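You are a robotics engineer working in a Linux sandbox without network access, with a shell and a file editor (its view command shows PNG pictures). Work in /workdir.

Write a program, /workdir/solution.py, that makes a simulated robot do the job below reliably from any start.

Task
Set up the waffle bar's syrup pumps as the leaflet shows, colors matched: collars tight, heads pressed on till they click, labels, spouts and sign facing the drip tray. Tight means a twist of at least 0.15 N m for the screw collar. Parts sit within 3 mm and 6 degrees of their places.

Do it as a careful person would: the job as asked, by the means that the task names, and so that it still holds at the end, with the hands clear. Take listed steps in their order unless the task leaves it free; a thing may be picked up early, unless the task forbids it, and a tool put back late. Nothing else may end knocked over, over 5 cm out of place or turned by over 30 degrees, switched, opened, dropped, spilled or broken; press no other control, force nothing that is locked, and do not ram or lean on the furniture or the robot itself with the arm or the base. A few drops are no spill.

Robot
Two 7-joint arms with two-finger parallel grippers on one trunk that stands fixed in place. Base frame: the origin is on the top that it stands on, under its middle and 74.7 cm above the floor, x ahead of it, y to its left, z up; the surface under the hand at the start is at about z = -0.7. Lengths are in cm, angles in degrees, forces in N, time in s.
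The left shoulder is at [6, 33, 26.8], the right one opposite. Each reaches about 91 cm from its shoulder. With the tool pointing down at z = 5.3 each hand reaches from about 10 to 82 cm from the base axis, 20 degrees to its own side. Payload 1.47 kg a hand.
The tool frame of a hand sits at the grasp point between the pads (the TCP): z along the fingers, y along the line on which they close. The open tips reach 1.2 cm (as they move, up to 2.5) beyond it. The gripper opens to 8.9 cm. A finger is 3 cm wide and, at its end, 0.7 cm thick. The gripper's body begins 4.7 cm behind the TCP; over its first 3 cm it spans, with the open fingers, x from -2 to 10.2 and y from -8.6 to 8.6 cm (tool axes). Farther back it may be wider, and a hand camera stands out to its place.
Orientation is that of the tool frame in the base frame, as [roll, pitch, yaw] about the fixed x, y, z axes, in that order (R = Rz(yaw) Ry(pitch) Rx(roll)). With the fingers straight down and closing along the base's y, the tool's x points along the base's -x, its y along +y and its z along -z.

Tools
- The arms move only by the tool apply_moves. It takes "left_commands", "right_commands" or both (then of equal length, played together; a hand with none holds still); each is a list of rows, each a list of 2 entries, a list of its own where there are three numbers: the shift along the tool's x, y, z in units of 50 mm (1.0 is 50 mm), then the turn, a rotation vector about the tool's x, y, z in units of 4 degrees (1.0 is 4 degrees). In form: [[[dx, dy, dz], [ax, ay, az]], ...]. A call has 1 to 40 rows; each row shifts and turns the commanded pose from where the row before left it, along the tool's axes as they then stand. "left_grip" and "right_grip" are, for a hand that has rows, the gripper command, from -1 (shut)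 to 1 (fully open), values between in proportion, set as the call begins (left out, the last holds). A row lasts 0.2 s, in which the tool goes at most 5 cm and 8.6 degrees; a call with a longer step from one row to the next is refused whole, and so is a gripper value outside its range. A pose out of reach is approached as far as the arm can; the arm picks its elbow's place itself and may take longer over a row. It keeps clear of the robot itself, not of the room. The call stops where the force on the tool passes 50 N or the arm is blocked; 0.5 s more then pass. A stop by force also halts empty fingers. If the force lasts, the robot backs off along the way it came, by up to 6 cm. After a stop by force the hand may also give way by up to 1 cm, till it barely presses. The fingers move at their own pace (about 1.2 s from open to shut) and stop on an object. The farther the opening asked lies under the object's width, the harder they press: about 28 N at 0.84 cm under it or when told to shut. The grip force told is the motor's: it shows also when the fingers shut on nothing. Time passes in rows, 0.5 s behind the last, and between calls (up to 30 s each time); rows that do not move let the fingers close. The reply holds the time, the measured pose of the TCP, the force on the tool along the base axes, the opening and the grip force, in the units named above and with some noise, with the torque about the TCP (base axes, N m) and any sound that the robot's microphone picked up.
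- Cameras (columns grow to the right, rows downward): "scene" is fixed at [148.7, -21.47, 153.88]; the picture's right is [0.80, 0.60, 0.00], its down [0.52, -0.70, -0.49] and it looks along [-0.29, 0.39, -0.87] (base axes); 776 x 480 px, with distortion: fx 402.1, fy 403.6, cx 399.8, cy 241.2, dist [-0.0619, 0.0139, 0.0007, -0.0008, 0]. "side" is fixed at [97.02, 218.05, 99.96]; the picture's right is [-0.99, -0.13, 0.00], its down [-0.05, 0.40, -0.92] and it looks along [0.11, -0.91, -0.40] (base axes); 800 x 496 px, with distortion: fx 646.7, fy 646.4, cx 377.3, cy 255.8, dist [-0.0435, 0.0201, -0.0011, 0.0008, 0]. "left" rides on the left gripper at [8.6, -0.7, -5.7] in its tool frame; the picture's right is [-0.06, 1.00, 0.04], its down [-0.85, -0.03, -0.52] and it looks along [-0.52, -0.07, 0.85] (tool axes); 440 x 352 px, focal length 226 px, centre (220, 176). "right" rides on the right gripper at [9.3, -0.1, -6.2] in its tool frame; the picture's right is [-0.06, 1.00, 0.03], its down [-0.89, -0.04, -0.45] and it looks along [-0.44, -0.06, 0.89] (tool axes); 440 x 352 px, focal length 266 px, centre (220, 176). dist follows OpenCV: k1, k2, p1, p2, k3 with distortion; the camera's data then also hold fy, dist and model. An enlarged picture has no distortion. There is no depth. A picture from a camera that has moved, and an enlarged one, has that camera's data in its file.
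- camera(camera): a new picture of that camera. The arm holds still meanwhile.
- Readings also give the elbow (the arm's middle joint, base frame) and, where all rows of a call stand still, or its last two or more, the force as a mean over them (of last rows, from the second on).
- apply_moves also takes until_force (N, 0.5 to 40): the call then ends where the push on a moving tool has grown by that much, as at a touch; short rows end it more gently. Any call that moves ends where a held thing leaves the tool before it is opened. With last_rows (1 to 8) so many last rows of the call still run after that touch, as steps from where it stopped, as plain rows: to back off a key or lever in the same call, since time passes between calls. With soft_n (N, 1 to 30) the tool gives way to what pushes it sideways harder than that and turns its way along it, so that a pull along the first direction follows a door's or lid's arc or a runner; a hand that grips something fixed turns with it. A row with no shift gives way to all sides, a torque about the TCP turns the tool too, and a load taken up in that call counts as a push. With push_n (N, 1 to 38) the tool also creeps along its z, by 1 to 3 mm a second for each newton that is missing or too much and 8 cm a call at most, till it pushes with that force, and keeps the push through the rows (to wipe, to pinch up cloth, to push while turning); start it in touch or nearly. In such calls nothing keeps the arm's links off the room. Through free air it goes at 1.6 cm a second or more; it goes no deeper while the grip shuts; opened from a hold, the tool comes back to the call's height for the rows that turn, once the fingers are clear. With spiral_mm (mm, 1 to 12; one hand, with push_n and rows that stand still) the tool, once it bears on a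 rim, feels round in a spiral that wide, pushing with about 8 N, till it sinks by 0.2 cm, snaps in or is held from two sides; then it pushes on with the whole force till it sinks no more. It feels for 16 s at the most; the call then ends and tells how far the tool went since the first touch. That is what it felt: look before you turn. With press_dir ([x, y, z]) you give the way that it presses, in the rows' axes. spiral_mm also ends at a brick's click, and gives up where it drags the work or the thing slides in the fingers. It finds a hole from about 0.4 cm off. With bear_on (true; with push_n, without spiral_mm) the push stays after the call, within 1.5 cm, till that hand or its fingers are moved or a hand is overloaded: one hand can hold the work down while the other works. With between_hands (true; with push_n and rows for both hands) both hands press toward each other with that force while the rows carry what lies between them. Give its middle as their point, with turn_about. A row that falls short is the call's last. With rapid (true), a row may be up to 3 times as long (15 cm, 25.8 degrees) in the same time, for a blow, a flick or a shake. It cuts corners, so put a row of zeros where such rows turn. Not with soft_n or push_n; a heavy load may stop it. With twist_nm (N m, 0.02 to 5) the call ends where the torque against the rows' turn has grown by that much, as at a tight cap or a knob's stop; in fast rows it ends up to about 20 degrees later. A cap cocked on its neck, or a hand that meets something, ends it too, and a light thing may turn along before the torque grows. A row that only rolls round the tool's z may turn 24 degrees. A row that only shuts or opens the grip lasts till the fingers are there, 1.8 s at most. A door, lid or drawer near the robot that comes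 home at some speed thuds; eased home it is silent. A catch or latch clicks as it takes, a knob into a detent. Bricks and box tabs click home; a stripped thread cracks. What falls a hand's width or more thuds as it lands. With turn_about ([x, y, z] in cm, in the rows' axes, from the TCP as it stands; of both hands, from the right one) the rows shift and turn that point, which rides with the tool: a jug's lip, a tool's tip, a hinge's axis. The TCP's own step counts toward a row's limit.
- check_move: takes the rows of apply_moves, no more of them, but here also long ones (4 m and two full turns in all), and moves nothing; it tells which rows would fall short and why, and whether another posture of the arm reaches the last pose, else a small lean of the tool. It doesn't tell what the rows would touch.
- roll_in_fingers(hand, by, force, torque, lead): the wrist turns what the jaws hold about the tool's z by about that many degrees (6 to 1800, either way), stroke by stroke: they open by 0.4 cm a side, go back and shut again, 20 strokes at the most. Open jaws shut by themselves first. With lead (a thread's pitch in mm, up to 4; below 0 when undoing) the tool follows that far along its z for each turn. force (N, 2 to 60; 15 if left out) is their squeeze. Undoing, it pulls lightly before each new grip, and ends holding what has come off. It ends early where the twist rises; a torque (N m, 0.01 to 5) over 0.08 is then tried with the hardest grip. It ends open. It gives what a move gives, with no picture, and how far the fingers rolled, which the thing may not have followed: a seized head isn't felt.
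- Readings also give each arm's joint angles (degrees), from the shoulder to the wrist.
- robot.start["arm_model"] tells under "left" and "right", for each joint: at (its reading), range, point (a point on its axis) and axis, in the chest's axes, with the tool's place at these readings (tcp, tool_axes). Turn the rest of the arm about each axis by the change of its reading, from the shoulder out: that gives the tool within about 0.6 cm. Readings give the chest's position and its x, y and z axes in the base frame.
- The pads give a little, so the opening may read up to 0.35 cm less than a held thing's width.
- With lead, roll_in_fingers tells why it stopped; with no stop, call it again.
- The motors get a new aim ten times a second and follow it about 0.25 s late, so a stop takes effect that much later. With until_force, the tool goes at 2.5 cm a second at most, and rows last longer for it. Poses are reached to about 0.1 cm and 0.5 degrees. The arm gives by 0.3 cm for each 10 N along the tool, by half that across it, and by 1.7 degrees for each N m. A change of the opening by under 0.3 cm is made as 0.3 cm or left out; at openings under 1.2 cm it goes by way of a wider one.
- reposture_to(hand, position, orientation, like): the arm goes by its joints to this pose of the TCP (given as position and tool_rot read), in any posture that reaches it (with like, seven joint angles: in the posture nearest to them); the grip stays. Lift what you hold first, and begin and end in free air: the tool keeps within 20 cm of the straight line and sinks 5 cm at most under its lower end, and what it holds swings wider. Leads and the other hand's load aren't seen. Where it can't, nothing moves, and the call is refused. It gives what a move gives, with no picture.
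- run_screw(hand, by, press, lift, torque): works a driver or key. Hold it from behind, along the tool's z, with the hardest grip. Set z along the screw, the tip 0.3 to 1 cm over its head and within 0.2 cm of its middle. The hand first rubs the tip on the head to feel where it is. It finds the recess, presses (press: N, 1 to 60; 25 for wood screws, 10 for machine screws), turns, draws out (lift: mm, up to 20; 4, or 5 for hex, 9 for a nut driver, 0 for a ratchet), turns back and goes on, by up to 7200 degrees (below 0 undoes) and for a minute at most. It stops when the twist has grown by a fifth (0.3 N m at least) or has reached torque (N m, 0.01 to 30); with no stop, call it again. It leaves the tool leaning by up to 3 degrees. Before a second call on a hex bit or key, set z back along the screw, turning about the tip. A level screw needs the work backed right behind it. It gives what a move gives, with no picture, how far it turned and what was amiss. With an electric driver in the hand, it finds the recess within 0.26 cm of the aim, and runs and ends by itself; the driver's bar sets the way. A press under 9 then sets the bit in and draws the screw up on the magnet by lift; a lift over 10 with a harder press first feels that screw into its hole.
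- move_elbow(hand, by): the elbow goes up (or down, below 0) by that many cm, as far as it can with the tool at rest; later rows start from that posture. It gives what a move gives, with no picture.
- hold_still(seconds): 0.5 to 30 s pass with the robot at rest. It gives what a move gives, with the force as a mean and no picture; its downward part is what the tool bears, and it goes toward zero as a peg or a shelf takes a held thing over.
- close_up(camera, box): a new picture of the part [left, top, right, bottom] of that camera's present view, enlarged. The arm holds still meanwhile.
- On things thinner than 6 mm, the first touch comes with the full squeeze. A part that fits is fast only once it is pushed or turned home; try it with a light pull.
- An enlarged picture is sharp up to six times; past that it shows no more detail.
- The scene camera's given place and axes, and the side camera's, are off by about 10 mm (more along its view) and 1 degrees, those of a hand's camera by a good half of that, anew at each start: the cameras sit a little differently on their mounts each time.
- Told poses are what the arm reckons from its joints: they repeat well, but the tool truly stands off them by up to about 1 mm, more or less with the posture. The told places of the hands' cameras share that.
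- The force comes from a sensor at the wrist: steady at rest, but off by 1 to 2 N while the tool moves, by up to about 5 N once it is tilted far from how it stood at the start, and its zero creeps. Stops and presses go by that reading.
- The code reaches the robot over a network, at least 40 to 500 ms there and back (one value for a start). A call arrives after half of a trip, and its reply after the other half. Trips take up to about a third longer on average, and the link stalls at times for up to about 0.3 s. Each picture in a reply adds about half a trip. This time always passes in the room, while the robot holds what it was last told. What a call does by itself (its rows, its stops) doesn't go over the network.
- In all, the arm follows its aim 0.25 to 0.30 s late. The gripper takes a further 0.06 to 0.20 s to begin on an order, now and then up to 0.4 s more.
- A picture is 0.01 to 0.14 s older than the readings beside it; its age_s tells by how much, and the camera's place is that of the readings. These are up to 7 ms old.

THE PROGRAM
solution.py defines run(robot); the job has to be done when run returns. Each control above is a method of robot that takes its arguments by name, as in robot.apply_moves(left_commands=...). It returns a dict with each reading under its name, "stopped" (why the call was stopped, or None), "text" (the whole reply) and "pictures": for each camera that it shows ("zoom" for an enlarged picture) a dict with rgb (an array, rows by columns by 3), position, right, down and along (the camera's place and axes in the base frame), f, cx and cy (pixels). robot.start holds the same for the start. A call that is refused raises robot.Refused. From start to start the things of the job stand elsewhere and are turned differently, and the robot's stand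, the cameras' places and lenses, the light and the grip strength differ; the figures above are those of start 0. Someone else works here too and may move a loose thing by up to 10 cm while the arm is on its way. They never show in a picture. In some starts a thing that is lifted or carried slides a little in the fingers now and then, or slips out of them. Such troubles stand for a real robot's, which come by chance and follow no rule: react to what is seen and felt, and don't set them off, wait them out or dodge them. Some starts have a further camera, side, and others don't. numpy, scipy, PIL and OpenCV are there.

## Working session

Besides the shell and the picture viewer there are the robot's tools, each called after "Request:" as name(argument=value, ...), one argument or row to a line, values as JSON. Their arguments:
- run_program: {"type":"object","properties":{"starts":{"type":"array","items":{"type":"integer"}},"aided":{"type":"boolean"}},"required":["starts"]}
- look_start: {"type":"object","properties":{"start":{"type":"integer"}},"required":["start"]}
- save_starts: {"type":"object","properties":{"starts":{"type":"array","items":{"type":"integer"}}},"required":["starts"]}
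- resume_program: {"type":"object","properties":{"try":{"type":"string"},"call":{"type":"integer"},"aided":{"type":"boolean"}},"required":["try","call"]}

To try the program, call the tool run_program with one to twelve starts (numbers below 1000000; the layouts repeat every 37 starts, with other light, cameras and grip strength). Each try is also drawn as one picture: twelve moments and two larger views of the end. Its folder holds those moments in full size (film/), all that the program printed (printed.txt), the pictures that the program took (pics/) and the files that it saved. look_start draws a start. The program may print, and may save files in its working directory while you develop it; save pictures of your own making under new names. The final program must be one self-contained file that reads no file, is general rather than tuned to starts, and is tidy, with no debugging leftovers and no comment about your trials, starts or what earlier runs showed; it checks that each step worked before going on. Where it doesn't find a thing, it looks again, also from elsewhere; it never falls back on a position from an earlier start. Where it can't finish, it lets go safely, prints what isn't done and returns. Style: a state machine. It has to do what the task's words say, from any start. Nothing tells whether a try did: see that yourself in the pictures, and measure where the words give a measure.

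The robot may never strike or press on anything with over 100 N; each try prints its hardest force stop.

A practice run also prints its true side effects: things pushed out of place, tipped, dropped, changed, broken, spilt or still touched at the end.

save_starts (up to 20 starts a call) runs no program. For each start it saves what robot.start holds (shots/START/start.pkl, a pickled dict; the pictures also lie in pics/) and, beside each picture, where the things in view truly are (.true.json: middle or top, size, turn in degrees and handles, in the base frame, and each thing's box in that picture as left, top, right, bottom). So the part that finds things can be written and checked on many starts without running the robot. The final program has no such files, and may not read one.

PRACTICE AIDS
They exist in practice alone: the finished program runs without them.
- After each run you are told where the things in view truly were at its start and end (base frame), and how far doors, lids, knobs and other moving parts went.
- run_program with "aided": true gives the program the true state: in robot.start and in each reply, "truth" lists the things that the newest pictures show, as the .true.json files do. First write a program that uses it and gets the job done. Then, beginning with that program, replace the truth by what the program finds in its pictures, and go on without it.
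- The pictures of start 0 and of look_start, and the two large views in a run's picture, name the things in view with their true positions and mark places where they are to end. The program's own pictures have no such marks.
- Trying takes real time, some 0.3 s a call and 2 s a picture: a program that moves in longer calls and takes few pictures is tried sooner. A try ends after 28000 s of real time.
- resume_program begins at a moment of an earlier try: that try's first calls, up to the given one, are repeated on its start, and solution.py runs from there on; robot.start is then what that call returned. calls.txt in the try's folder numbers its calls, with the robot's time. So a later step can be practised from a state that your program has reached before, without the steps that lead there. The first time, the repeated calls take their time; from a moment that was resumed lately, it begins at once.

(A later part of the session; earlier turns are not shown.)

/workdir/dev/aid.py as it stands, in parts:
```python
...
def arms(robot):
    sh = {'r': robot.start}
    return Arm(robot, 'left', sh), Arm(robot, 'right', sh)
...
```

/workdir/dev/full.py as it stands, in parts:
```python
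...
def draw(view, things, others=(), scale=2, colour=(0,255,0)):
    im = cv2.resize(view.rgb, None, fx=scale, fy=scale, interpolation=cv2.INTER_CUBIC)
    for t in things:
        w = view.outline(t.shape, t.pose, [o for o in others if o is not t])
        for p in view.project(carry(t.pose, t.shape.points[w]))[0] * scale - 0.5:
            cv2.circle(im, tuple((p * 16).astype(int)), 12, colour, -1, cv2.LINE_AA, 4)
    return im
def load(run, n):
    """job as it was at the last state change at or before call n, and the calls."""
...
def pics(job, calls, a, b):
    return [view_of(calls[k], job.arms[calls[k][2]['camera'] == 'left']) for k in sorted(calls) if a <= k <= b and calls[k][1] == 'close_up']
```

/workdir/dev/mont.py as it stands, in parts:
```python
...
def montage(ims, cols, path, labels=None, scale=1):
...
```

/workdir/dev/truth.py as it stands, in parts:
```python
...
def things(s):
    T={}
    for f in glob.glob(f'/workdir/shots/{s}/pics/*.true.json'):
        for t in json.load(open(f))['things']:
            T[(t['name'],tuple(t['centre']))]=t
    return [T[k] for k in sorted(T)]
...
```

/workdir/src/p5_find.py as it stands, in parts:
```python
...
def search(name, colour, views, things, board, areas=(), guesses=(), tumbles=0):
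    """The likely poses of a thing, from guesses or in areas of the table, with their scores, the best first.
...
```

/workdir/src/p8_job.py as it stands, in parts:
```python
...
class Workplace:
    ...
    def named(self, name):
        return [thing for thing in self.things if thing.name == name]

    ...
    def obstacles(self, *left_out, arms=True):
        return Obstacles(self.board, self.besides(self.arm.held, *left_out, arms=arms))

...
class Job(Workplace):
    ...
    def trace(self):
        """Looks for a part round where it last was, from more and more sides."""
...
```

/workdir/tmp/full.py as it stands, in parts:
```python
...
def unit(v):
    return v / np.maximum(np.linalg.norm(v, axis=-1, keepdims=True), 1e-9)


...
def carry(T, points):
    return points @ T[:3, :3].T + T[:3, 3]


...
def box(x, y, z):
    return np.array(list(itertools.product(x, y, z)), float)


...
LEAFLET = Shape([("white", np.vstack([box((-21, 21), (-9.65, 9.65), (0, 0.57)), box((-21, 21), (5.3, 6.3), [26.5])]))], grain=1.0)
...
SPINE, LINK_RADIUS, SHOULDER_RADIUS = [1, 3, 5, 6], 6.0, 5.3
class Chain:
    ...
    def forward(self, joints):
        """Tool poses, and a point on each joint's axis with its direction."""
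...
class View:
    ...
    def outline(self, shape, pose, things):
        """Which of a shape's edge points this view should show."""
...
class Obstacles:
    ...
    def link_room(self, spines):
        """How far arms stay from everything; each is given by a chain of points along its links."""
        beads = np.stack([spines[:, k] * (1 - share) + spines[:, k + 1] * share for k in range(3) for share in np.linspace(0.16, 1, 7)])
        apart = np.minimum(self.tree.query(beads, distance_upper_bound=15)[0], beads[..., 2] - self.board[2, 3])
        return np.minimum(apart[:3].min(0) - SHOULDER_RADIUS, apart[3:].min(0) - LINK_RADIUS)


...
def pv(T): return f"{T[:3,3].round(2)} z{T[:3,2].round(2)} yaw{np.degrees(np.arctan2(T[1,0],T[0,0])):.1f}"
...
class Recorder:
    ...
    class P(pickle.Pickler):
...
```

```bash
cd /workdir && cat > dev/t_lean.py <<'E'
"""python -m dev.t_lean RUN n: distances of upper-arm features to the leaflet along a swing"""
from dev.full import *
run,n=sys.argv[1],int(sys.argv[2])
job,calls,st=load(run,n); side=calls[n][2].get('hand','left'); arm=job.arms[side=='left']
L=job.named('leaflet'); print(st['name'],'shy',arm.chain.shy,'leaflet',L and pv(L[0].pose))
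for k in sorted(calls):
    r=calls[k][3]
    if isinstance(r,dict):
        for t in r.get('truth') or []:
            if 'leaflet' in t['name'] and t['centre']!=globals().get('prev'): prev=t['centre']; print('  truth',k,t['centre'],t['yaw'],t['tilt'])
for k in range(n-2,n+1): print(k,calls[k][1],calls[k][3][side+'_joint angles'],calls[k][3][side+'_position'],np.round(calls[k][2].get('like',0)))
a,b=(np.array(calls[k][3][side+'_joint angles']) for k in (n-1,n))
J=np.linspace(a,b,7); T,P,A=arm.chain.forward(J)
if L:
    tree=cKDTree(carry(L[0].pose,L[0].shape.skin)); print('top corners',carry(L[0].pose,box((-21,21),[5.8],[26.5])).round(1))
    bul=P[:,1]-7*arm.outward*A[:,1]+4*unit(P[:,2]-P[:,1]); hous=P[:,1]-8.5*arm.outward*A[:,1]
    print('bulge',tree.query(bul)[0].round(1),'housing',tree.query(hous)[0].round(1),'room',job.obstacles(arms=False).link_room(P[:,SPINE]).round(1))
E
export OMP_NUM_THREADS=1; python -m dev.t_lean 031_start330 37;  python -m dev.t_lean 031_start335 509
```

```text
take_stock shy -90.0 leaflet [24.3   1.75  0.3 ] z[-0. -0.  1.] yaw88.3
  truth 16 [18.8, 0.9, 13.0] 94.0 0
  truth 38 [19.4, 0.6, 13.0] 93.0 0
35 reposture_to [26.4, 23.9, 0.7, 96.0, 8.5, 70.9, 22.4] [51.93, 6.05, 15.62] [26. 24.  1. 96.  8. 71. 23.]
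36 close_up [26.4, 23.9, 0.7, 96.0, 8.5, 70.9, 22.4] [51.93, 6.05, 15.62] 0
37 reposture_to [-36.3, -17.3, -3.1, 122.7, -0.9, 74.3, -128.8] [36.05, 58.02, 30.02] [ -40.  -17.   -0.  123.    0.   75. -130.]
top corners [[ 17.9 -19.1  26.8]
 [ 19.1  22.9  26.8]]
bulge [15.4 14.6 13.9 13.3 12.6 12.  11.4] housing [16.4 14.9 13.4 11.9 10.5  9.2  8.2] room [ 8.8 25.3 25.6 25.7 25.8 25.9 25.8]
choose shy -3.0 leaflet [19.51  4.67 -0.02] z[-0.  0.  1.] yaw91.0
  truth 0 [19.6, 4.7, 12.9] 91.0 0
  truth 159 [19.5, 4.7, 12.9] 91.0 0
  truth 235 [19.4, 4.7, 12.9] 91.0 0
507 apply_moves [10.9, 53.8, -2.2, 41.4, -11.5, 105.2, -81.9] [66.16, 28.27, 19.44] 0
508 apply_moves [10.9, 53.7, -2.2, 41.4, -11.5, 105.2, -81.9] [66.16, 28.27, 19.44] 0
509 reposture_to [18.0, 27.6, -0.6, 89.1, -13.0, 70.5, -78.4] [61.79, 20.37, 16.91] [ 19.  28.  -2.  89. -12.  70. -79.]
top corners [[ 14.1 -16.4  26.5]
 [ 13.3  25.6  26.5]]
bulge [6.2 6.6 7.  7.4 7.8 8.3 8.7] housing [8.5 8.6 8.8 9.  9.1 9.3 9.5] room [2.1 2.3 2.7 3.1 3.4 3.7 3.9]
```

```bash
cd /workdir && cat > dev/t_leaf.py <<'E'
from dev.full import *
for f in sorted(glob.glob('runs/'+sys.argv[1])):
    out=[]
    with open(f+'/calls.pkl','rb') as h:
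        for _ in range(45): out.append(pickle.load(h))
    T=[t for c in out if isinstance(c[3],dict) for t in c[3].get('truth') or [] if 'leaflet' in t['name']]
    l=[l for l in open(f+'/trace.txt') if 'search leaflet' in l][0]
    import re
    m=re.search(r'\[([^\]]*)\] \[([^\]]*)\] z\[[^\]]*\] yaw([-\d.]+)',l); p=np.array(m[2].split(),float)
    if T:
        e=p[:2]-T[0]['centre'][:2]
        if np.abs(e).max()>.7: print(f[5:],m[1],e.round(1),round(float(m[3])-T[0]['yaw'],1),'z',p[2],T[0]['centre'])
    else: print(f[5:],'no truth',m[1])
E
python -m dev.t_leaf '0[23][0189]_start[23]??'; grep -h "search leaflet" runs/031*/trace.txt | cut -c1-60
```

```text
028_start235 no truth 1.53, 0.87, 0.77, 0.75
028_start246 no truth 1.63, 0.79, 0.72, 0.71
028_start255 no truth 1.54, 0.89, 0.85, 0.71
028_start257 no truth 1.33, 0.67, 0.55, 0.54
029_start260 no truth 1.66, 0.95, 0.76, 0.74
029_start262 no truth 1.5, 0.83, 0.69, 0.68
029_start268 no truth 1.66, 0.93, 0.84, 0.82
029_start269 no truth 1.5, 0.73, 0.71, 0.65
030_start314 no truth 1.48, 0.88, 0.66, 0.64
030_start316 1.32, 0.72, 0.68, 0.68 [-0.9  3.1] -0.3 z 0.07 [17.5, -0.3, 12.9]
030_start318 no truth 1.53, 0.85, 0.76, 0.72
030_start321 no truth 1.5, 0.86, 0.81, 0.74
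031_start324 no truth 1.47, 0.95, 0.68, 0.66
031_start334 no truth 1.51, 0.75, 0.7, 0.69
031_start342 no truth 1.49, 0.8, 0.74, 0.65
031_start343 no truth 1.57, 0.79, 0.77, 0.77
  34  search leaflet  [1.47, 0.95, 0.68, 0.66] [21.25 -5.88 
  34  search leaflet  [1.33, 0.81, 0.76, 0.75] [18.66  0.86 
  34  search leaflet  [1.51, 0.94, 0.88, 0.77] [19.93 -0.02 
  34  search leaflet  [1.51, 0.75, 0.7, 0.69] [17.96  2.65 -
  34  search leaflet  [1.26, 0.82, 0.76, 0.68] [19.51  4.67 
  34  search leaflet  [1.58, 0.93, 0.8, 0.68] [19.62  4.03 -
  34  search leaflet  [1.59, 0.72, 0.69, 0.68] [20.56 -0.45 
  34  search leaflet  [1.32, 0.74, 0.73, 0.67] [19.41 -2.24 
  34  search leaflet  [1.49, 0.8, 0.74, 0.65] [20.7   1.12 -
  34  search leaflet  [1.57, 0.79, 0.77, 0.77] [19.79  3.36 
  34  search leaflet  [1.38, 0.8, 0.66, 0.65] [22.4  -0.35 -
  34  search leaflet  [1.51, 0.82, 0.8, 0.75] [17.3   0.06 -
```

```bash
cd /workdir && cat > dev/t_x.py <<'E'
from dev.full import *
job,calls,st=load('030_start316',40)
L=job.named('leaflet')[0]; print(pv(L.pose))
for k in sorted(calls):
    r=calls[k][3]
    if isinstance(r,dict):
        for t in r.get('truth') or []:
            if 'leaflet' in t['name'] and t['centre']!=globals().get('prev'): prev=t['centre']; print('  truth',k,t)
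V=[v for v in pics(job,calls,1,38) if len(v.outline(LEAFLET,L.pose,job.things[:2]))>12]
montage([draw(v,[L],job.things) for v in V],4,'tmp/m.png',[v.n for v in V],.5)
E
python -m dev.t_x
```

```text
[22.64 -8.63  0.29] z[-0. -0.  1.] yaw94.3
  truth 44 {'name': 'syrup bar leaflet', 'centre': [17.5, -0.3, 12.9], 'size': [42.0, 19.3, 26.5], 'yaw': 92.0, 'tilt': 0, 'foot_top_z': [-0.3, 26.2]}
  truth 118 {'name': 'syrup bar leaflet', 'centre': [17.9, -0.3, 12.9], 'size': [42.0, 19.3, 26.5], 'yaw': 93.0, 'tilt': 0, 'foot_top_z': [-0.3, 26.2]}
```

View /workdir/tmp/m.png

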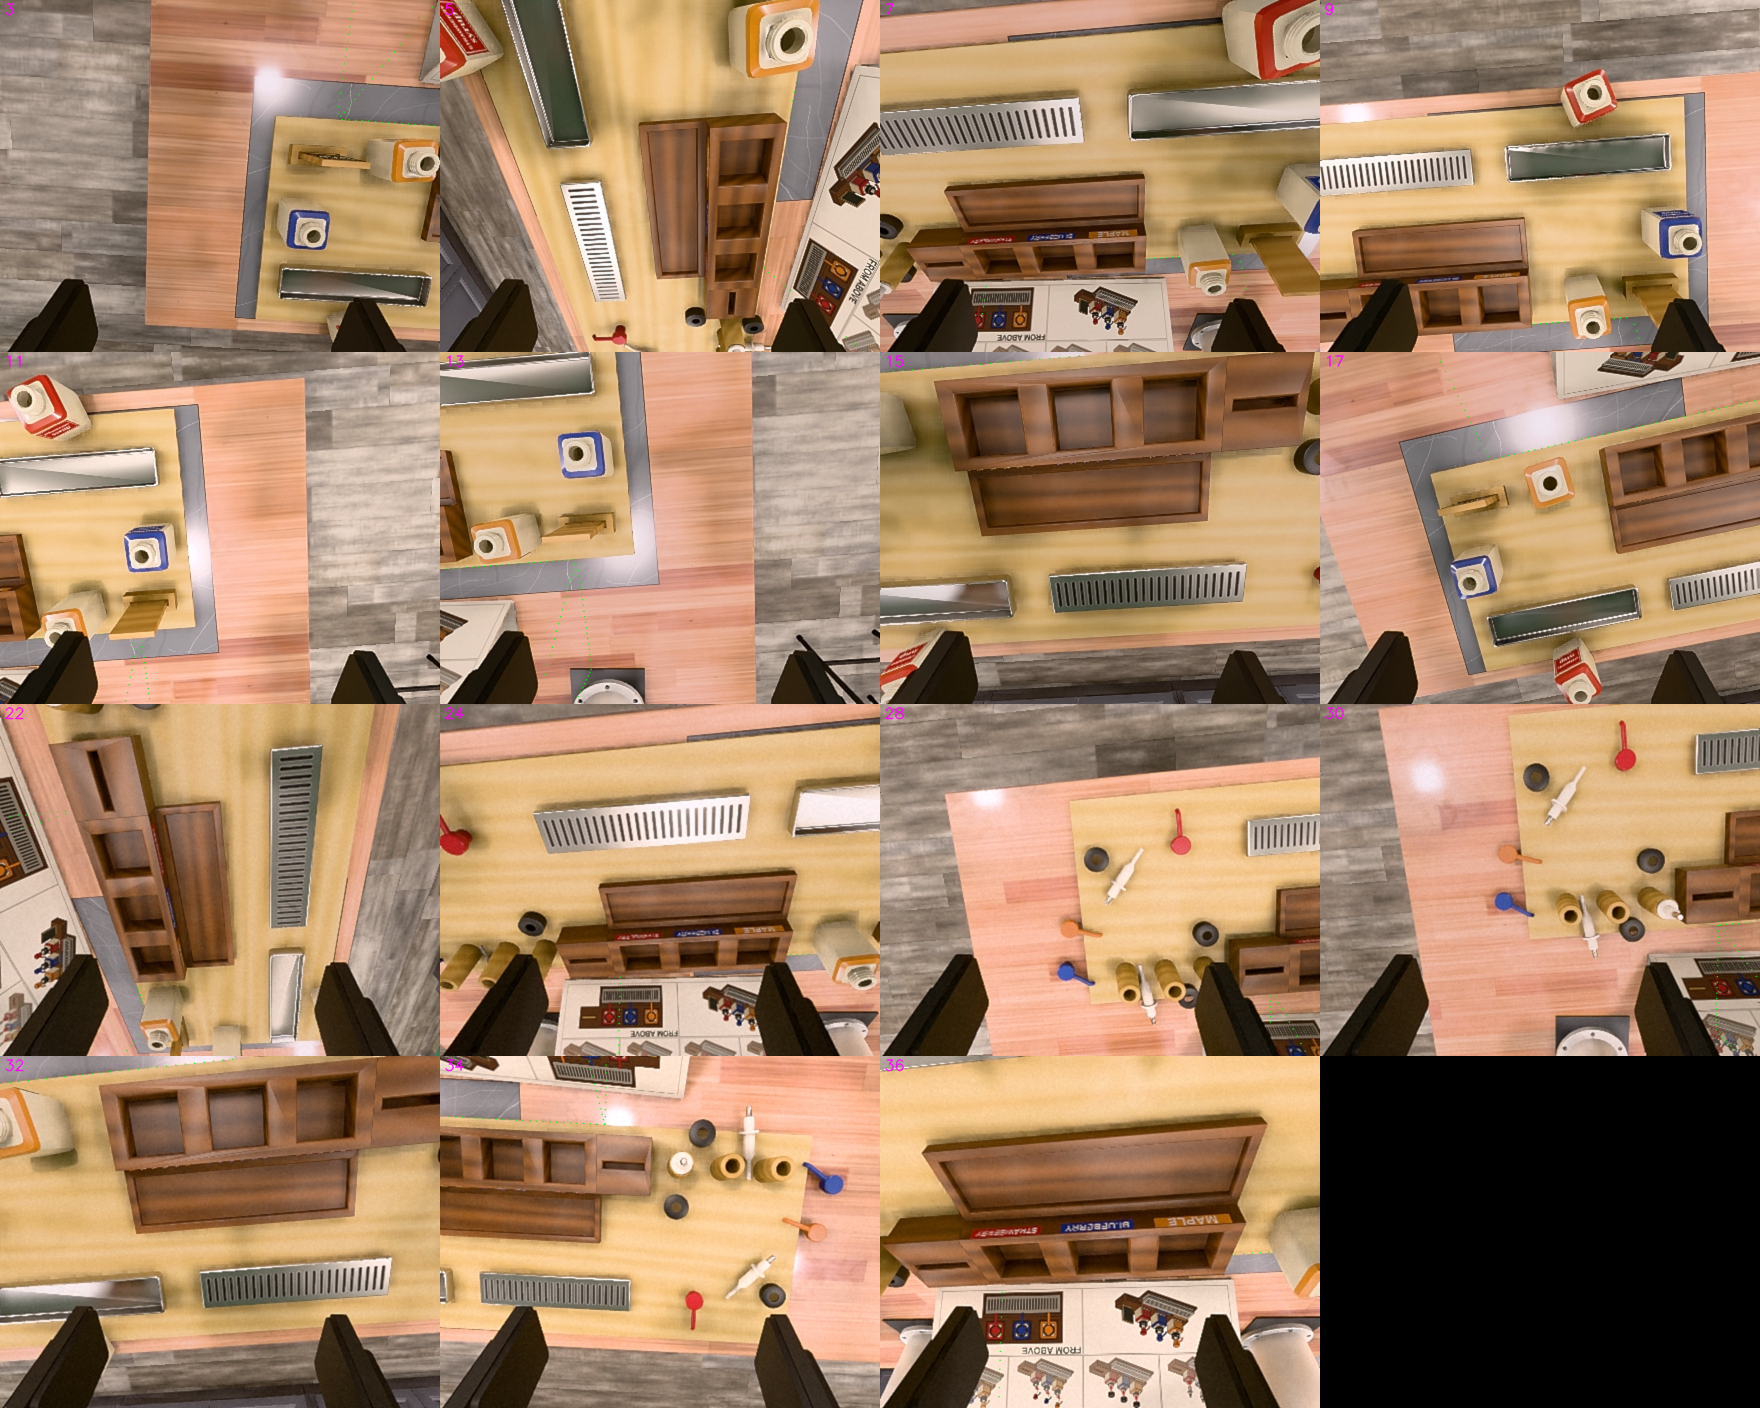

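```bash
cd /workdir && ls && wc -l src/*.py
```

```text
__pycache__
dev
mk.sh
old
pics
runs
shots
solution.py
src
start0
tmp
    95 src/p1_base.py
   159 src/p2_shapes.py
    70 src/p3_arm.py
   224 src/p4_sight.py
   229 src/p5_find.py
   188 src/p6_move.py
   216 src/p7_plan.py
   691 src/p8_job.py
  1872 total
```

```bash
cd /workdir && cat src/p8_job.py | head -420
```

```text
# ------------------------------------------------------------------ the workplace

class Fitting:
    """How a part goes home.

    Its seat is so high over the board. It may touch from the entry above that, is in once it is no higher than snug,
    may be let drop by a little, and may be turned by any of the spins.
    """

    def __init__(self, height, entry, snug, drop=0.0, spins=(0,)):
        self.height, self.entry, self.snug, self.drop, self.spins = height, entry, snug, drop, spins


FITTINGS = {"tray": Fitting(0.7, 0.7, 0.42, drop=0.3, spins=(0, 180)),
            "grate": Fitting(1.9, 0.6, 0.52, drop=0.45, spins=(0, 180)),
            "crock": Fitting(1.2, 2.6, 0.7),
            "barrel": Fitting(3.6, 6.6, 0.7, spins=ALL_ROUND),
            "collar": Fitting(9.3, 4.5, 1.0, spins=ALL_ROUND),
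            "head": Fitting(12.35, 1.45, 1.15),
            "sign": Fitting(1.8, 2.0, 1.2)}
STOCK = [("sign", None, 1), ("grate", None, 1), ("tray", None, 1),
         *((name, colour, 1) for name in ("head", "crock") for colour in COLOURS), ("collar", None, 3), ("barrel", None, 3)]
TABLE = np.array([(18, -66), (82, 70)])
PATCHES = [((x, y), (x + 32, y + 34)) for x in (18, 50) for y in (-66, -32, 2, 36)]
SURVEY = [(38, 46, 42, -8, 80), (48, 22, 32, -90, 60), (70, 6, 30, 180, 55), (60, 14, 42, 180, 85),
          (58, 42, 42, 180, 80), (46, 42, 42, 180, 80), (40, -2, 32, 0, 72), (38, 22, 42, 8, 80)]
TRIES, TWIST = 9, 0.25


class Place:
    """Where in the caddy one part has to end, and the place that it sits on."""

    def __init__(self, name, caddy, spot, colour=None, base=None):
        self.name, self.caddy, self.base, self.fitting = name, caddy, base, FITTINGS[name]
        self.title, self.colour = f"{colour} pump's {name}" if colour else name, None if KINDS[name].paint else colour
        self.spot = shift(*spot, self.fitting.height)
        self.part, self.secured, self.done, self.tries, self.failed = None, False, False, 0, []

    @property
    def seat(self):
        seat = self.caddy.pose @ self.spot
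        if self.base and self.base.done:
            seat[:2, 3] = carry(self.base.part.pose, self.base.part.shape.corners[:, 2].max() * Z)[:2]
        return seat

    def misfit(self):
        """How far the part is off this place: sideways, up or down, tilted and spun."""
        shape, pose, seat, spins = self.part.shape, self.part.pose, self.seat, self.fitting.spins
        return (np.linalg.norm((carry(pose, shape.middle * Z) - carry(seat, shape.middle * Z))[:2]),
                np.abs(carry(pose, shape.corners) - carry(seat, shape.corners))[:, 2].max(),
                angle(pose[:3, 2], Z),
                0 if spins is ALL_ROUND else min(abs(turn_between(seat @ turn(spin * Z), pose)[2]) for spin in spins))

    def holds(self):
        """Whether the part sits here as it should."""
        return bool(np.all(np.array(self.misfit()) < (0.45, 0.35, 5.5, 3.2 if self.name == "head" else 5.0)))

    def bears(self):
        """Whether a collar or a head is on its pump, if not yet home."""
        aside = np.linalg.norm((self.part.pose - self.seat)[:2, 3])
        return (self.name in ("collar", "head") and aside < 0.7 and angle(self.part.pose[:3, 2], Z) < 12
                and abs((self.part.pose - self.seat)[2, 3]) < self.fitting.snug)


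def surroundings(thing, margin):
    """Points that enclose a thing with a margin."""
    corners = carry(thing.pose, thing.shape.corners)
    return np.vstack([corners + margin * way for way in (X, -X, Y, -Y)])


def area_round(spot, reach):
    return np.clip([spot[:2] - reach, spot[:2] + reach], *TABLE) + [[-1], [1]]


class Workplace:
    """The arms and what is known to stand on the table, with the means to get about and to look."""

    def __init__(self, robot):
        readings = dict(robot.start)
        self.robot, self.arms = robot, [Arm(robot, side, readings) for side in ("right", "left")]
        self.arm, self.board, self.caddy = self.arms[0], shift(42, 0, 0) @ turn(90 * Z), None
        self.things, self.ghosts, self.places, self.views = [], [], [], []

    def other(self, arm):
        return self.arms[arm is self.arms[0]]

    def named(self, name):
        return [thing for thing in self.things if thing.name == name]

    def besides(self, *left_out, arms=True):
        """The known things but for these, the arms' pedestals, and the other arm."""
        return ([thing for thing in self.things if thing not in left_out] + (self.other(self.arm).body() if arms else [])
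                + [Thing("pedestal", PEDESTAL, shift(*arm.shoulder)) for arm in self.arms])

    def obstacles(self, *left_out, arms=True):
        return Obstacles(self.board, self.besides(self.arm.held, *left_out, arms=arms))

    def travel(self, *poses):
        """Goes to the first of these poses that there is a way to."""
        for pose in poses:
            with contextlib.suppress(NoWay):
                return self.arm.travel(pose, self.obstacles())
        raise NoWay(f"the {self.arm.side} arm has no free way")

    def park(self):
        rests = [shift(36, 58 * self.arm.outward, z) @ turn(spin * Z) @ DOWN for z in (30, 40) for spin in (-90, 90)]
        if min(gap(self.arm.aim, rest)[0] for rest in rests) > 3:
            self.travel(*sorted(rests, key=lambda rest: sum(gap(self.arm.aim, rest))))

    def use(self, arm):
        """Goes on with this arm, with the other one out of its way."""
        self.arm = self.other(arm)
        self.park()
        self.arm = arm

    def nearer(self, point):
        return self.arms[int(point[1] > -4 * self.arm.outward)]

    def open_spots(self, near, obstacles):
        """Spots on the board, and how cramped and how far from a point each is."""
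        spots = carry(self.board, box(range(-32, 40, 3), range(-22, 3, 3), [0]))
        return spots, np.linalg.norm(spots - near, axis=1) / 20 + 4 * ramp(obstacles.tree.query(spots + 2 * Z)[0], 11, 4)

    def open_lies(self, part, obstacles):
        """Poses for a part on an open spot near the caddy: turned all ways, at its usual rest and tilted as it is."""
        spots, costs = self.open_spots(self.caddy.middle, obstacles)
        usual = turn(KINDS[part.name].rests[0].as_rotvec(degrees=True))
        for rest, yaw in itertools.product((usual, part.pose), range(0, 360, 45)):
            lie = turn(yaw * Z) @ rest
            under = (*carry(lie, part.shape.middle)[:2], carry(lie, part.shape.corners)[:, 2].min())
            yield shift(*spots[costs.argmin()] - under) @ lie

    def look(self, points, framed, distance, earlier=(), front=None, subject=None):
        """A view of some points from a new side, enlarged to what is framed."""
        if not self.arm.held and self.arm.width < OPEN - 0.5:
            self.arm.line(shift(z=max(CRUISE - self.arm.height(self.obstacles(), self.arm.aim), 0)) @ self.arm.aim)
            self.arm.grip(OPEN)
        self.travel(*plan_looks(self.arm, points, distance, self.obstacles(), self.besides(subject, self.arm.held), earlier, front))
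        view = self.arm.shoot(framed)
        if self.arm.held:
            view.screens.append(copy.copy(self.arm.held))
        return view

    def look_at(self, thing, earlier, front=None):
        return self.look(sprinkle(thing), surroundings(thing, 4), 19 + 0.6 * thing.shape.radius, earlier, front, thing)

    def look_round(self, spot, count=3, earlier=()):
        """The earlier views and so many more wide ones of the table round a spot."""
        views = list(earlier)
        for _ in range(count):
            views.append(self.look(box((-8, 0, 8), (-8, 0, 8), [self.board[2, 3] + 2]) + [*spot, 0], None, 27, views))
        return views

    def tour(self, offset):
        """Views of the whole table, from both hands."""
        views = []
        for arm in self.arms:
            self.use(arm)
            for x, y, z, bearing, height in SURVEY:
                with contextlib.suppress(NoWay):
                    self.travel(arm.facing(eye_at((x, (y + offset) * arm.outward, z), (bearing + 2 * offset) * arm.outward, height, 0)))
                    if arm.width < OPEN - 0.5:
                        arm.grip(OPEN)
                    views.append(arm.shoot())
        return views

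    def calibrate(self, views):
        """Finds the caddy, and sets the cameras' places right by it and their colours by the board."""
        lenses, best = [arm.lens for arm in self.arms], NOTHING
        for lens in lenses:
            lens.reset()
        for _, pose in distinct(search("caddy", None, views, [], self.board, [TABLE]))[:4]:
            for lens in lenses:
                lens.reset()
            for reach in (3, 1.5, 1, 0.5):
                pose, share = fit(CADDY, pose, views, reach=reach, slack=(3, 3, 2, 0.01, 0.01, 5), lenses=lenses)
            best = cheaper(best, (1 - share, pose, [lens.offset for lens in lenses]))
        if best[0] > 0.58:
            raise Trouble("the caddy was not found")
        self.board, self.caddy = best[1], Thing("caddy", CADDY, best[1])
        self.things = [self.caddy, Thing("holders", HOLDERS, self.board)]
        wood = carry(self.board, box(range(-37, 43, 2), range(-27, 5, 2), [0]))
        for lens, offset in zip(lenses, best[2]):
            lens.offset = offset
            colours = np.vstack([view.colours(wood[view.shows(wood, self.things)]) for view in views if view.lens is lens])
            lens.cast = np.float32(np.median(colours, 0) - np.log([225, 200, 150]))

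    def lacking(self):
        """The sorts of parts of which some are not known, and how many."""
        known = [(thing.name, thing.colour) for thing in self.things]
        return [(name, colour, count - known.count((name, colour))) for name, colour, count in STOCK
                if known.count((name, colour)) < count]

    def note(self, name, colour, count, views, areas, guesses=(), least=POSSIBLE):
        """Adds the likeliest things of a sort in these views to the known ones."""
        found = []
        for score, pose in search(name, colour, views, self.things, self.board, areas, guesses):
            thing = Thing(name, KINDS[name].shape, pose, colour, least < SURE)
            score *= 0.6 ** sum(np.linalg.norm(ghost.middle - thing.middle) < 2.5 for ghost in self.ghosts if ghost.name == name)
            score *= ramp(sum(view.shows(sprinkle(thing), []).mean() for view in views), 0.5, 2.5)
            found.append((score, thing))
        for score, thing in sorted(found, key=lambda each: -each[0]):
            within = not areas or np.all((TABLE[0] < thing.middle[:2]) & (thing.middle[:2] < TABLE[1]))
            if count and score > least and within and outside(self.named(name), sprinkle(thing), 0.3).mean() > 0.75:
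                self.things.append(thing)
                count -= 1

    def note_lacking(self, views):
        """Adds the parts that are lacking, as far as these views show them in their holders or on the table."""
        racks = {"barrel": [self.board @ shift(*tube) @ shift(z=0.3) for tube in TUBES], "sign": [self.board @ shift(*STAND)]}
        for least, areas in ((SURE, [TABLE]), (SURE, [TABLE]), (POSSIBLE, PATCHES)):
            for name, colour, count in self.lacking():
                self.note(name, colour, count, views, areas, racks.get(name, ()), least)

    def refine(self, part, views):
        """Fits a part to these views; one that nearly stands upright does so, and a round one keeps its spin."""
        others, corners = self.besides(part), part.shape.corners
        slips = np.arange(-5, 6) / 2 if part.name == "tray" else [0]
        fits = [fit(part.shape, part.pose @ shift(slip), views, others, 0.4) for slip in slips]
        pose = fits[np.argmax([share - 0.005 * abs(slip) for slip, (_, share) in zip(slips, fits)])][0]
        if part.name == "grate":
            pose, _ = fit(GRATE, onto_slits(pose, views, others), views, others, 0.2)
        upright = frame((0, 0, 0), pose[:3, 0], Z)
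        upright = placed(upright, carry(pose, part.shape.middle) - carry(upright, part.shape.middle))
        if part.shape.stray(pose, upright) < 0.14 + part.shape.radius / 120:
            pose, _ = fit(part.shape, upright, views, others, 0.3, (1, 1, 1, 0.01, 0.01, 15))
            lift = over_floor(self.board, carry(pose, corners)).min()
            pose = shift(z=-lift * (abs(lift) < 0.3)) @ pose
        part.pose = frame(pose[:3, 3], part.pose[:3, 0], pose[:3, 2]) if FITTINGS[part.name].spins is ALL_ROUND else pose

    def examine(self, part, least):
        """Looks closely at a part from several sides, twice if it lies off the middle; one that isn't there is forgotten."""
        self.use(self.nearer(part.middle))
        for _ in range(2):
            self.views, spot = [], part.middle
            while len(self.views) < 3:
                self.views.append(self.look_at(part, self.views))
            score, pose = search(part.name, part.colour, self.views, self.besides(part), self.board,
                                 [area_round(spot, part.shape.radius)], [part.pose], tumbles=4)[0]
            if score < least:
                self.things.remove(part)
                self.ghosts.append(part)
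                return False
            part.pose, part.doubtful = pose, False
            if np.linalg.norm(part.middle - spot) < 2.5:
                break
        if part.name == "collar":
            part.pose = way_up(part.pose, self.views, self.besides(part))
        self.refine(part, self.views)
        return True

    def follow_caddy(self, views, areas=()):
        """Keeps track of the caddy, which may slide, and of what sits in it."""
        caddy, others = self.caddy, self.besides(self.caddy)
        if sum(len(view.outline(CADDY, caddy.pose, others)) for view in views) < 60:
            return
        poses = [pose for _, pose in distinct(search("caddy", None, views, others, self.board, areas, [caddy.pose]))[:4]] if areas else [caddy.pose]
        pose, share = max((fit(CADDY, shift(z=self.board[2, 3] - pose[2, 3]) @ pose, views, others, 0.8, (1, 1, 0.001, 0.01, 0.01, 3))
                           for pose in poses), key=lambda each: each[1])
        if share < 0.32:
            raise Trouble("the caddy is not where it was")
        if np.any(np.greater(gap(pose, caddy.pose), (0.18, 0.8) if len(views) > 1 else (0.33, 1.3))):
            move = pose @ inverse(caddy.pose)
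            for thing in [caddy] + [place.part for place in self.places if place.done]:
                thing.pose = move @ thing.pose

    def review_hold(self):
        """Looks whether the part has slid in the fingers, and allows for that."""
        arm, part = self.arm, self.arm.held
        slide = arm.imprint.slide(arm.shoot(surroundings(part, 1.5)), reach_of_tips(arm.width))
        if slide is not None:
            arm.hold = slide @ arm.hold
            part.pose = arm.pose @ arm.hold
        return slide is not None


# ------------------------------------------------------------------ the job

class Job(Workplace):
    """The state machine: each state is a method that gives the next one."""

    def __init__(self, robot):
        super().__init__(robot)
        self.place, self.grasp, self.opening, self.aside, self.lie, self.goal = None, None, OPEN, None, None, None
        self.setbacks = self.tours = self.seeks = self.inspections = 0

    def run(self):
        state = self.survey
        while state:
            try:
                state = state()
            except (Trouble, self.robot.Refused, ValueError, LookupError) as trouble:
                print(f"{self.place.title if self.place else 'survey'}: {trouble}")
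                self.setbacks += 1
                if self.place:
                    self.place.tries += 1
                state = None if state == self.finish else self.finish if self.setbacks > 45 else self.recover
        missing = [place.title for place in self.places if not place.done] if self.places else ["everything"]
        print(f"Not done: {', '.join(missing)}." if missing else "The syrup pumps are set up.")

    def next_tour(self):
        self.tours += 1
        return self.tour((9, 0, 5, -6)[self.tours % 4])

    def survey(self):
        """Finds the caddy, the leaflet behind it and the parts."""
        views = self.next_tour()
        self.calibrate(views)
        behind = [self.board @ shift(x, y, -0.8) @ turn(spin * Z) for x in range(-10, 11, 4) for y in (17, 20, 23, 26) for spin in (-6, 0, 6)]
        self.note("leaflet", None, 1, views, (), behind)
        for arm, leaflet in itertools.product(self.arms, self.named("leaflet")):
            arm.chain.mind(leaflet)
        self.note("sign", None, 1, views, (), [self.board @ shift(*STAND)])
        self.note_lacking(views)
        return self.read_labels

    def read_labels(self):
        """Reads which colour belongs in which pocket, and lists the places in the leaflet's order."""
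        caddy, views, lead = self.caddy, [], 0.0
        patches = [box(x + np.linspace(-3.1, 3.1, 20), [-4.02], np.linspace(2.8, 3.6, 4)) for x in POCKETS]
        points = carry(caddy.pose, np.vstack(patches))
        while lead < 0.2:
            if len(views) > 3:
                raise Trouble("the caddy's labels can't be read")
            views.append(self.look(points, None, 24, views, -caddy.pose[:3, 1]))
            shares = [{colour: wears(colour, caddy.pose, patch, views, self.besides(caddy)) or 0 for colour in COLOURS} for patch in patches]
            *_, (second, _), (first, order) = sorted((sum(share[colour] for share, colour in zip(shares, order)), order)
                                                     for order in itertools.permutations(COLOURS))
            lead = first - second
        self.places, row = [Place("tray", caddy, RECESS), Place("grate", caddy, np.add(RECESS, (0, -0.05)))], [None] * 3
        for name in ("crock", "barrel", "collar", "head"):
            row = [Place(name, caddy, (x, 0), colour, base) for x, colour, base in zip(POCKETS, order, row)]
            self.places += row
        self.places.append(Place("sign", caddy, SLOT))
        return self.take_stock

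    def take_stock(self):
        """Looks closely at the doubtful parts, and for the lacking ones, since they may be in the way."""
        for part in sorted(self.things, key=lambda thing: -thing.middle[1]):
            if part.doubtful and part.name in FITTINGS:
                part.doubtful = False
                self.examine(part, LIKELY * 0.93 ** self.seeks)
        return self.seek if self.lacking() and self.seeks < 2 else self.choose

    def seek(self):
        """Looks for the lacking parts in among the holders, and then over the whole table again."""
        spot = carry(self.board, np.mean(TUBES, 0))[:2]
        self.seeks += 1
        self.use(self.nearer(spot))
        views = self.look_round(spot, 5)
        for name, colour, count in self.lacking():
            self.note(name, colour, count, views, [area_round(spot, reach) for reach in (6, 10, 14)], least=0.5 * 0.9 ** self.seeks)
        if self.lacking():
            self.note_lacking(self.next_tour())
        return self.take_stock

    def choose(self):
        """Takes the next place of the leaflet's present step, and a part for it."""
        waiting = [place for place in self.places if not place.done]
        if not waiting:
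            return self.inspect if self.inspections < 2 else self.finish
        self.place = place = min((each for each in waiting if each.name == waiting[0].name), key=lambda each: each.tries // 3)
        if place.tries > TRIES + 1:
            return self.finish
        taken = [each.part for each in self.places]
        loose = [thing for thing in self.things if (thing.name, thing.colour) == (place.name, place.colour) and thing not in taken]
        place.part = place.part or max(loose, key=lambda thing: thing.middle[2], default=None)
        place.tries += not place.part
        return self.locate if place.part else self.seek

    def locate(self):
        """Sees exactly how the part lies."""
        place, part = self.place, self.place.part
        if part.gone:
            self.things.remove(part)
            return self.trace
        if not self.examine(part, LIKELY * 0.9 ** place.tries):
            place.tries += 1
            return self.trace
        while part.name in MARKS:
            part.pose, sure = marked_way(part, self.views, self.besides(part))
            if sure or len(self.views) > 5:
                break
            self.views.append(self.look_at(part, self.views, -part.pose[:3, 1]))
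        if place.bears() and not (place.secured and place.holds()):
            return self.tighten if part.name == "collar" else self.aim_spout
        place.done = place.holds()
        return self.choose if place.done else self.plan

    def trace(self):
        """Looks for a part round where it last was, from more and more sides."""
        place, last, spot = self.place, self.place.part.pose, np.clip(self.place.part.middle[:2], *TABLE)
        place.part, place.secured, views, known = None, False, [], len(self.things)
        for least, reaches in ((SURE, [16]), (LIKELY, [9, 16]), (POSSIBLE, [9, 16, 26])):
            if len(self.things) == known:
                views = self.look_round(spot, 3, views)
                self.note(place.name, place.colour, 1, views, [area_round(spot, reach) for reach in reaches], [last, place.seat], least)
        return self.choose

    def plan(self):
        """Chooses the arm and the grasp: to set the part in, else to lay it down handier, else to hand it over, else to shift it."""
        place, part = self.place, self.place.part
        if place.fitting.spins is ALL_ROUND:
            part.pose = frame(part.pose[:3, 3], Z + 0.01 * X, part.pose[:3, 2])
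        obstacles = self.obstacles(part, arms=False)

        @functools.lru_cache(maxsize=None)
        def setting(arm, grasp):
            return plan_place(arm, inverse(grasp.pose), grasp.width, place, obstacles)[0]

        def passing(arm, grasp):
            return plan_meeting(arm, self.other(arm), inverse(grasp.pose), grasp.width, place, obstacles)[0]

        def laying(arm, grasp):
            return plan_lie(arm, grasp, lies, obstacles)[0] + np.linalg.norm(grasp.pose[:3, 3] - part.shape.middle) / 3

        def purposes():
            if len(place.failed) < 3:
```

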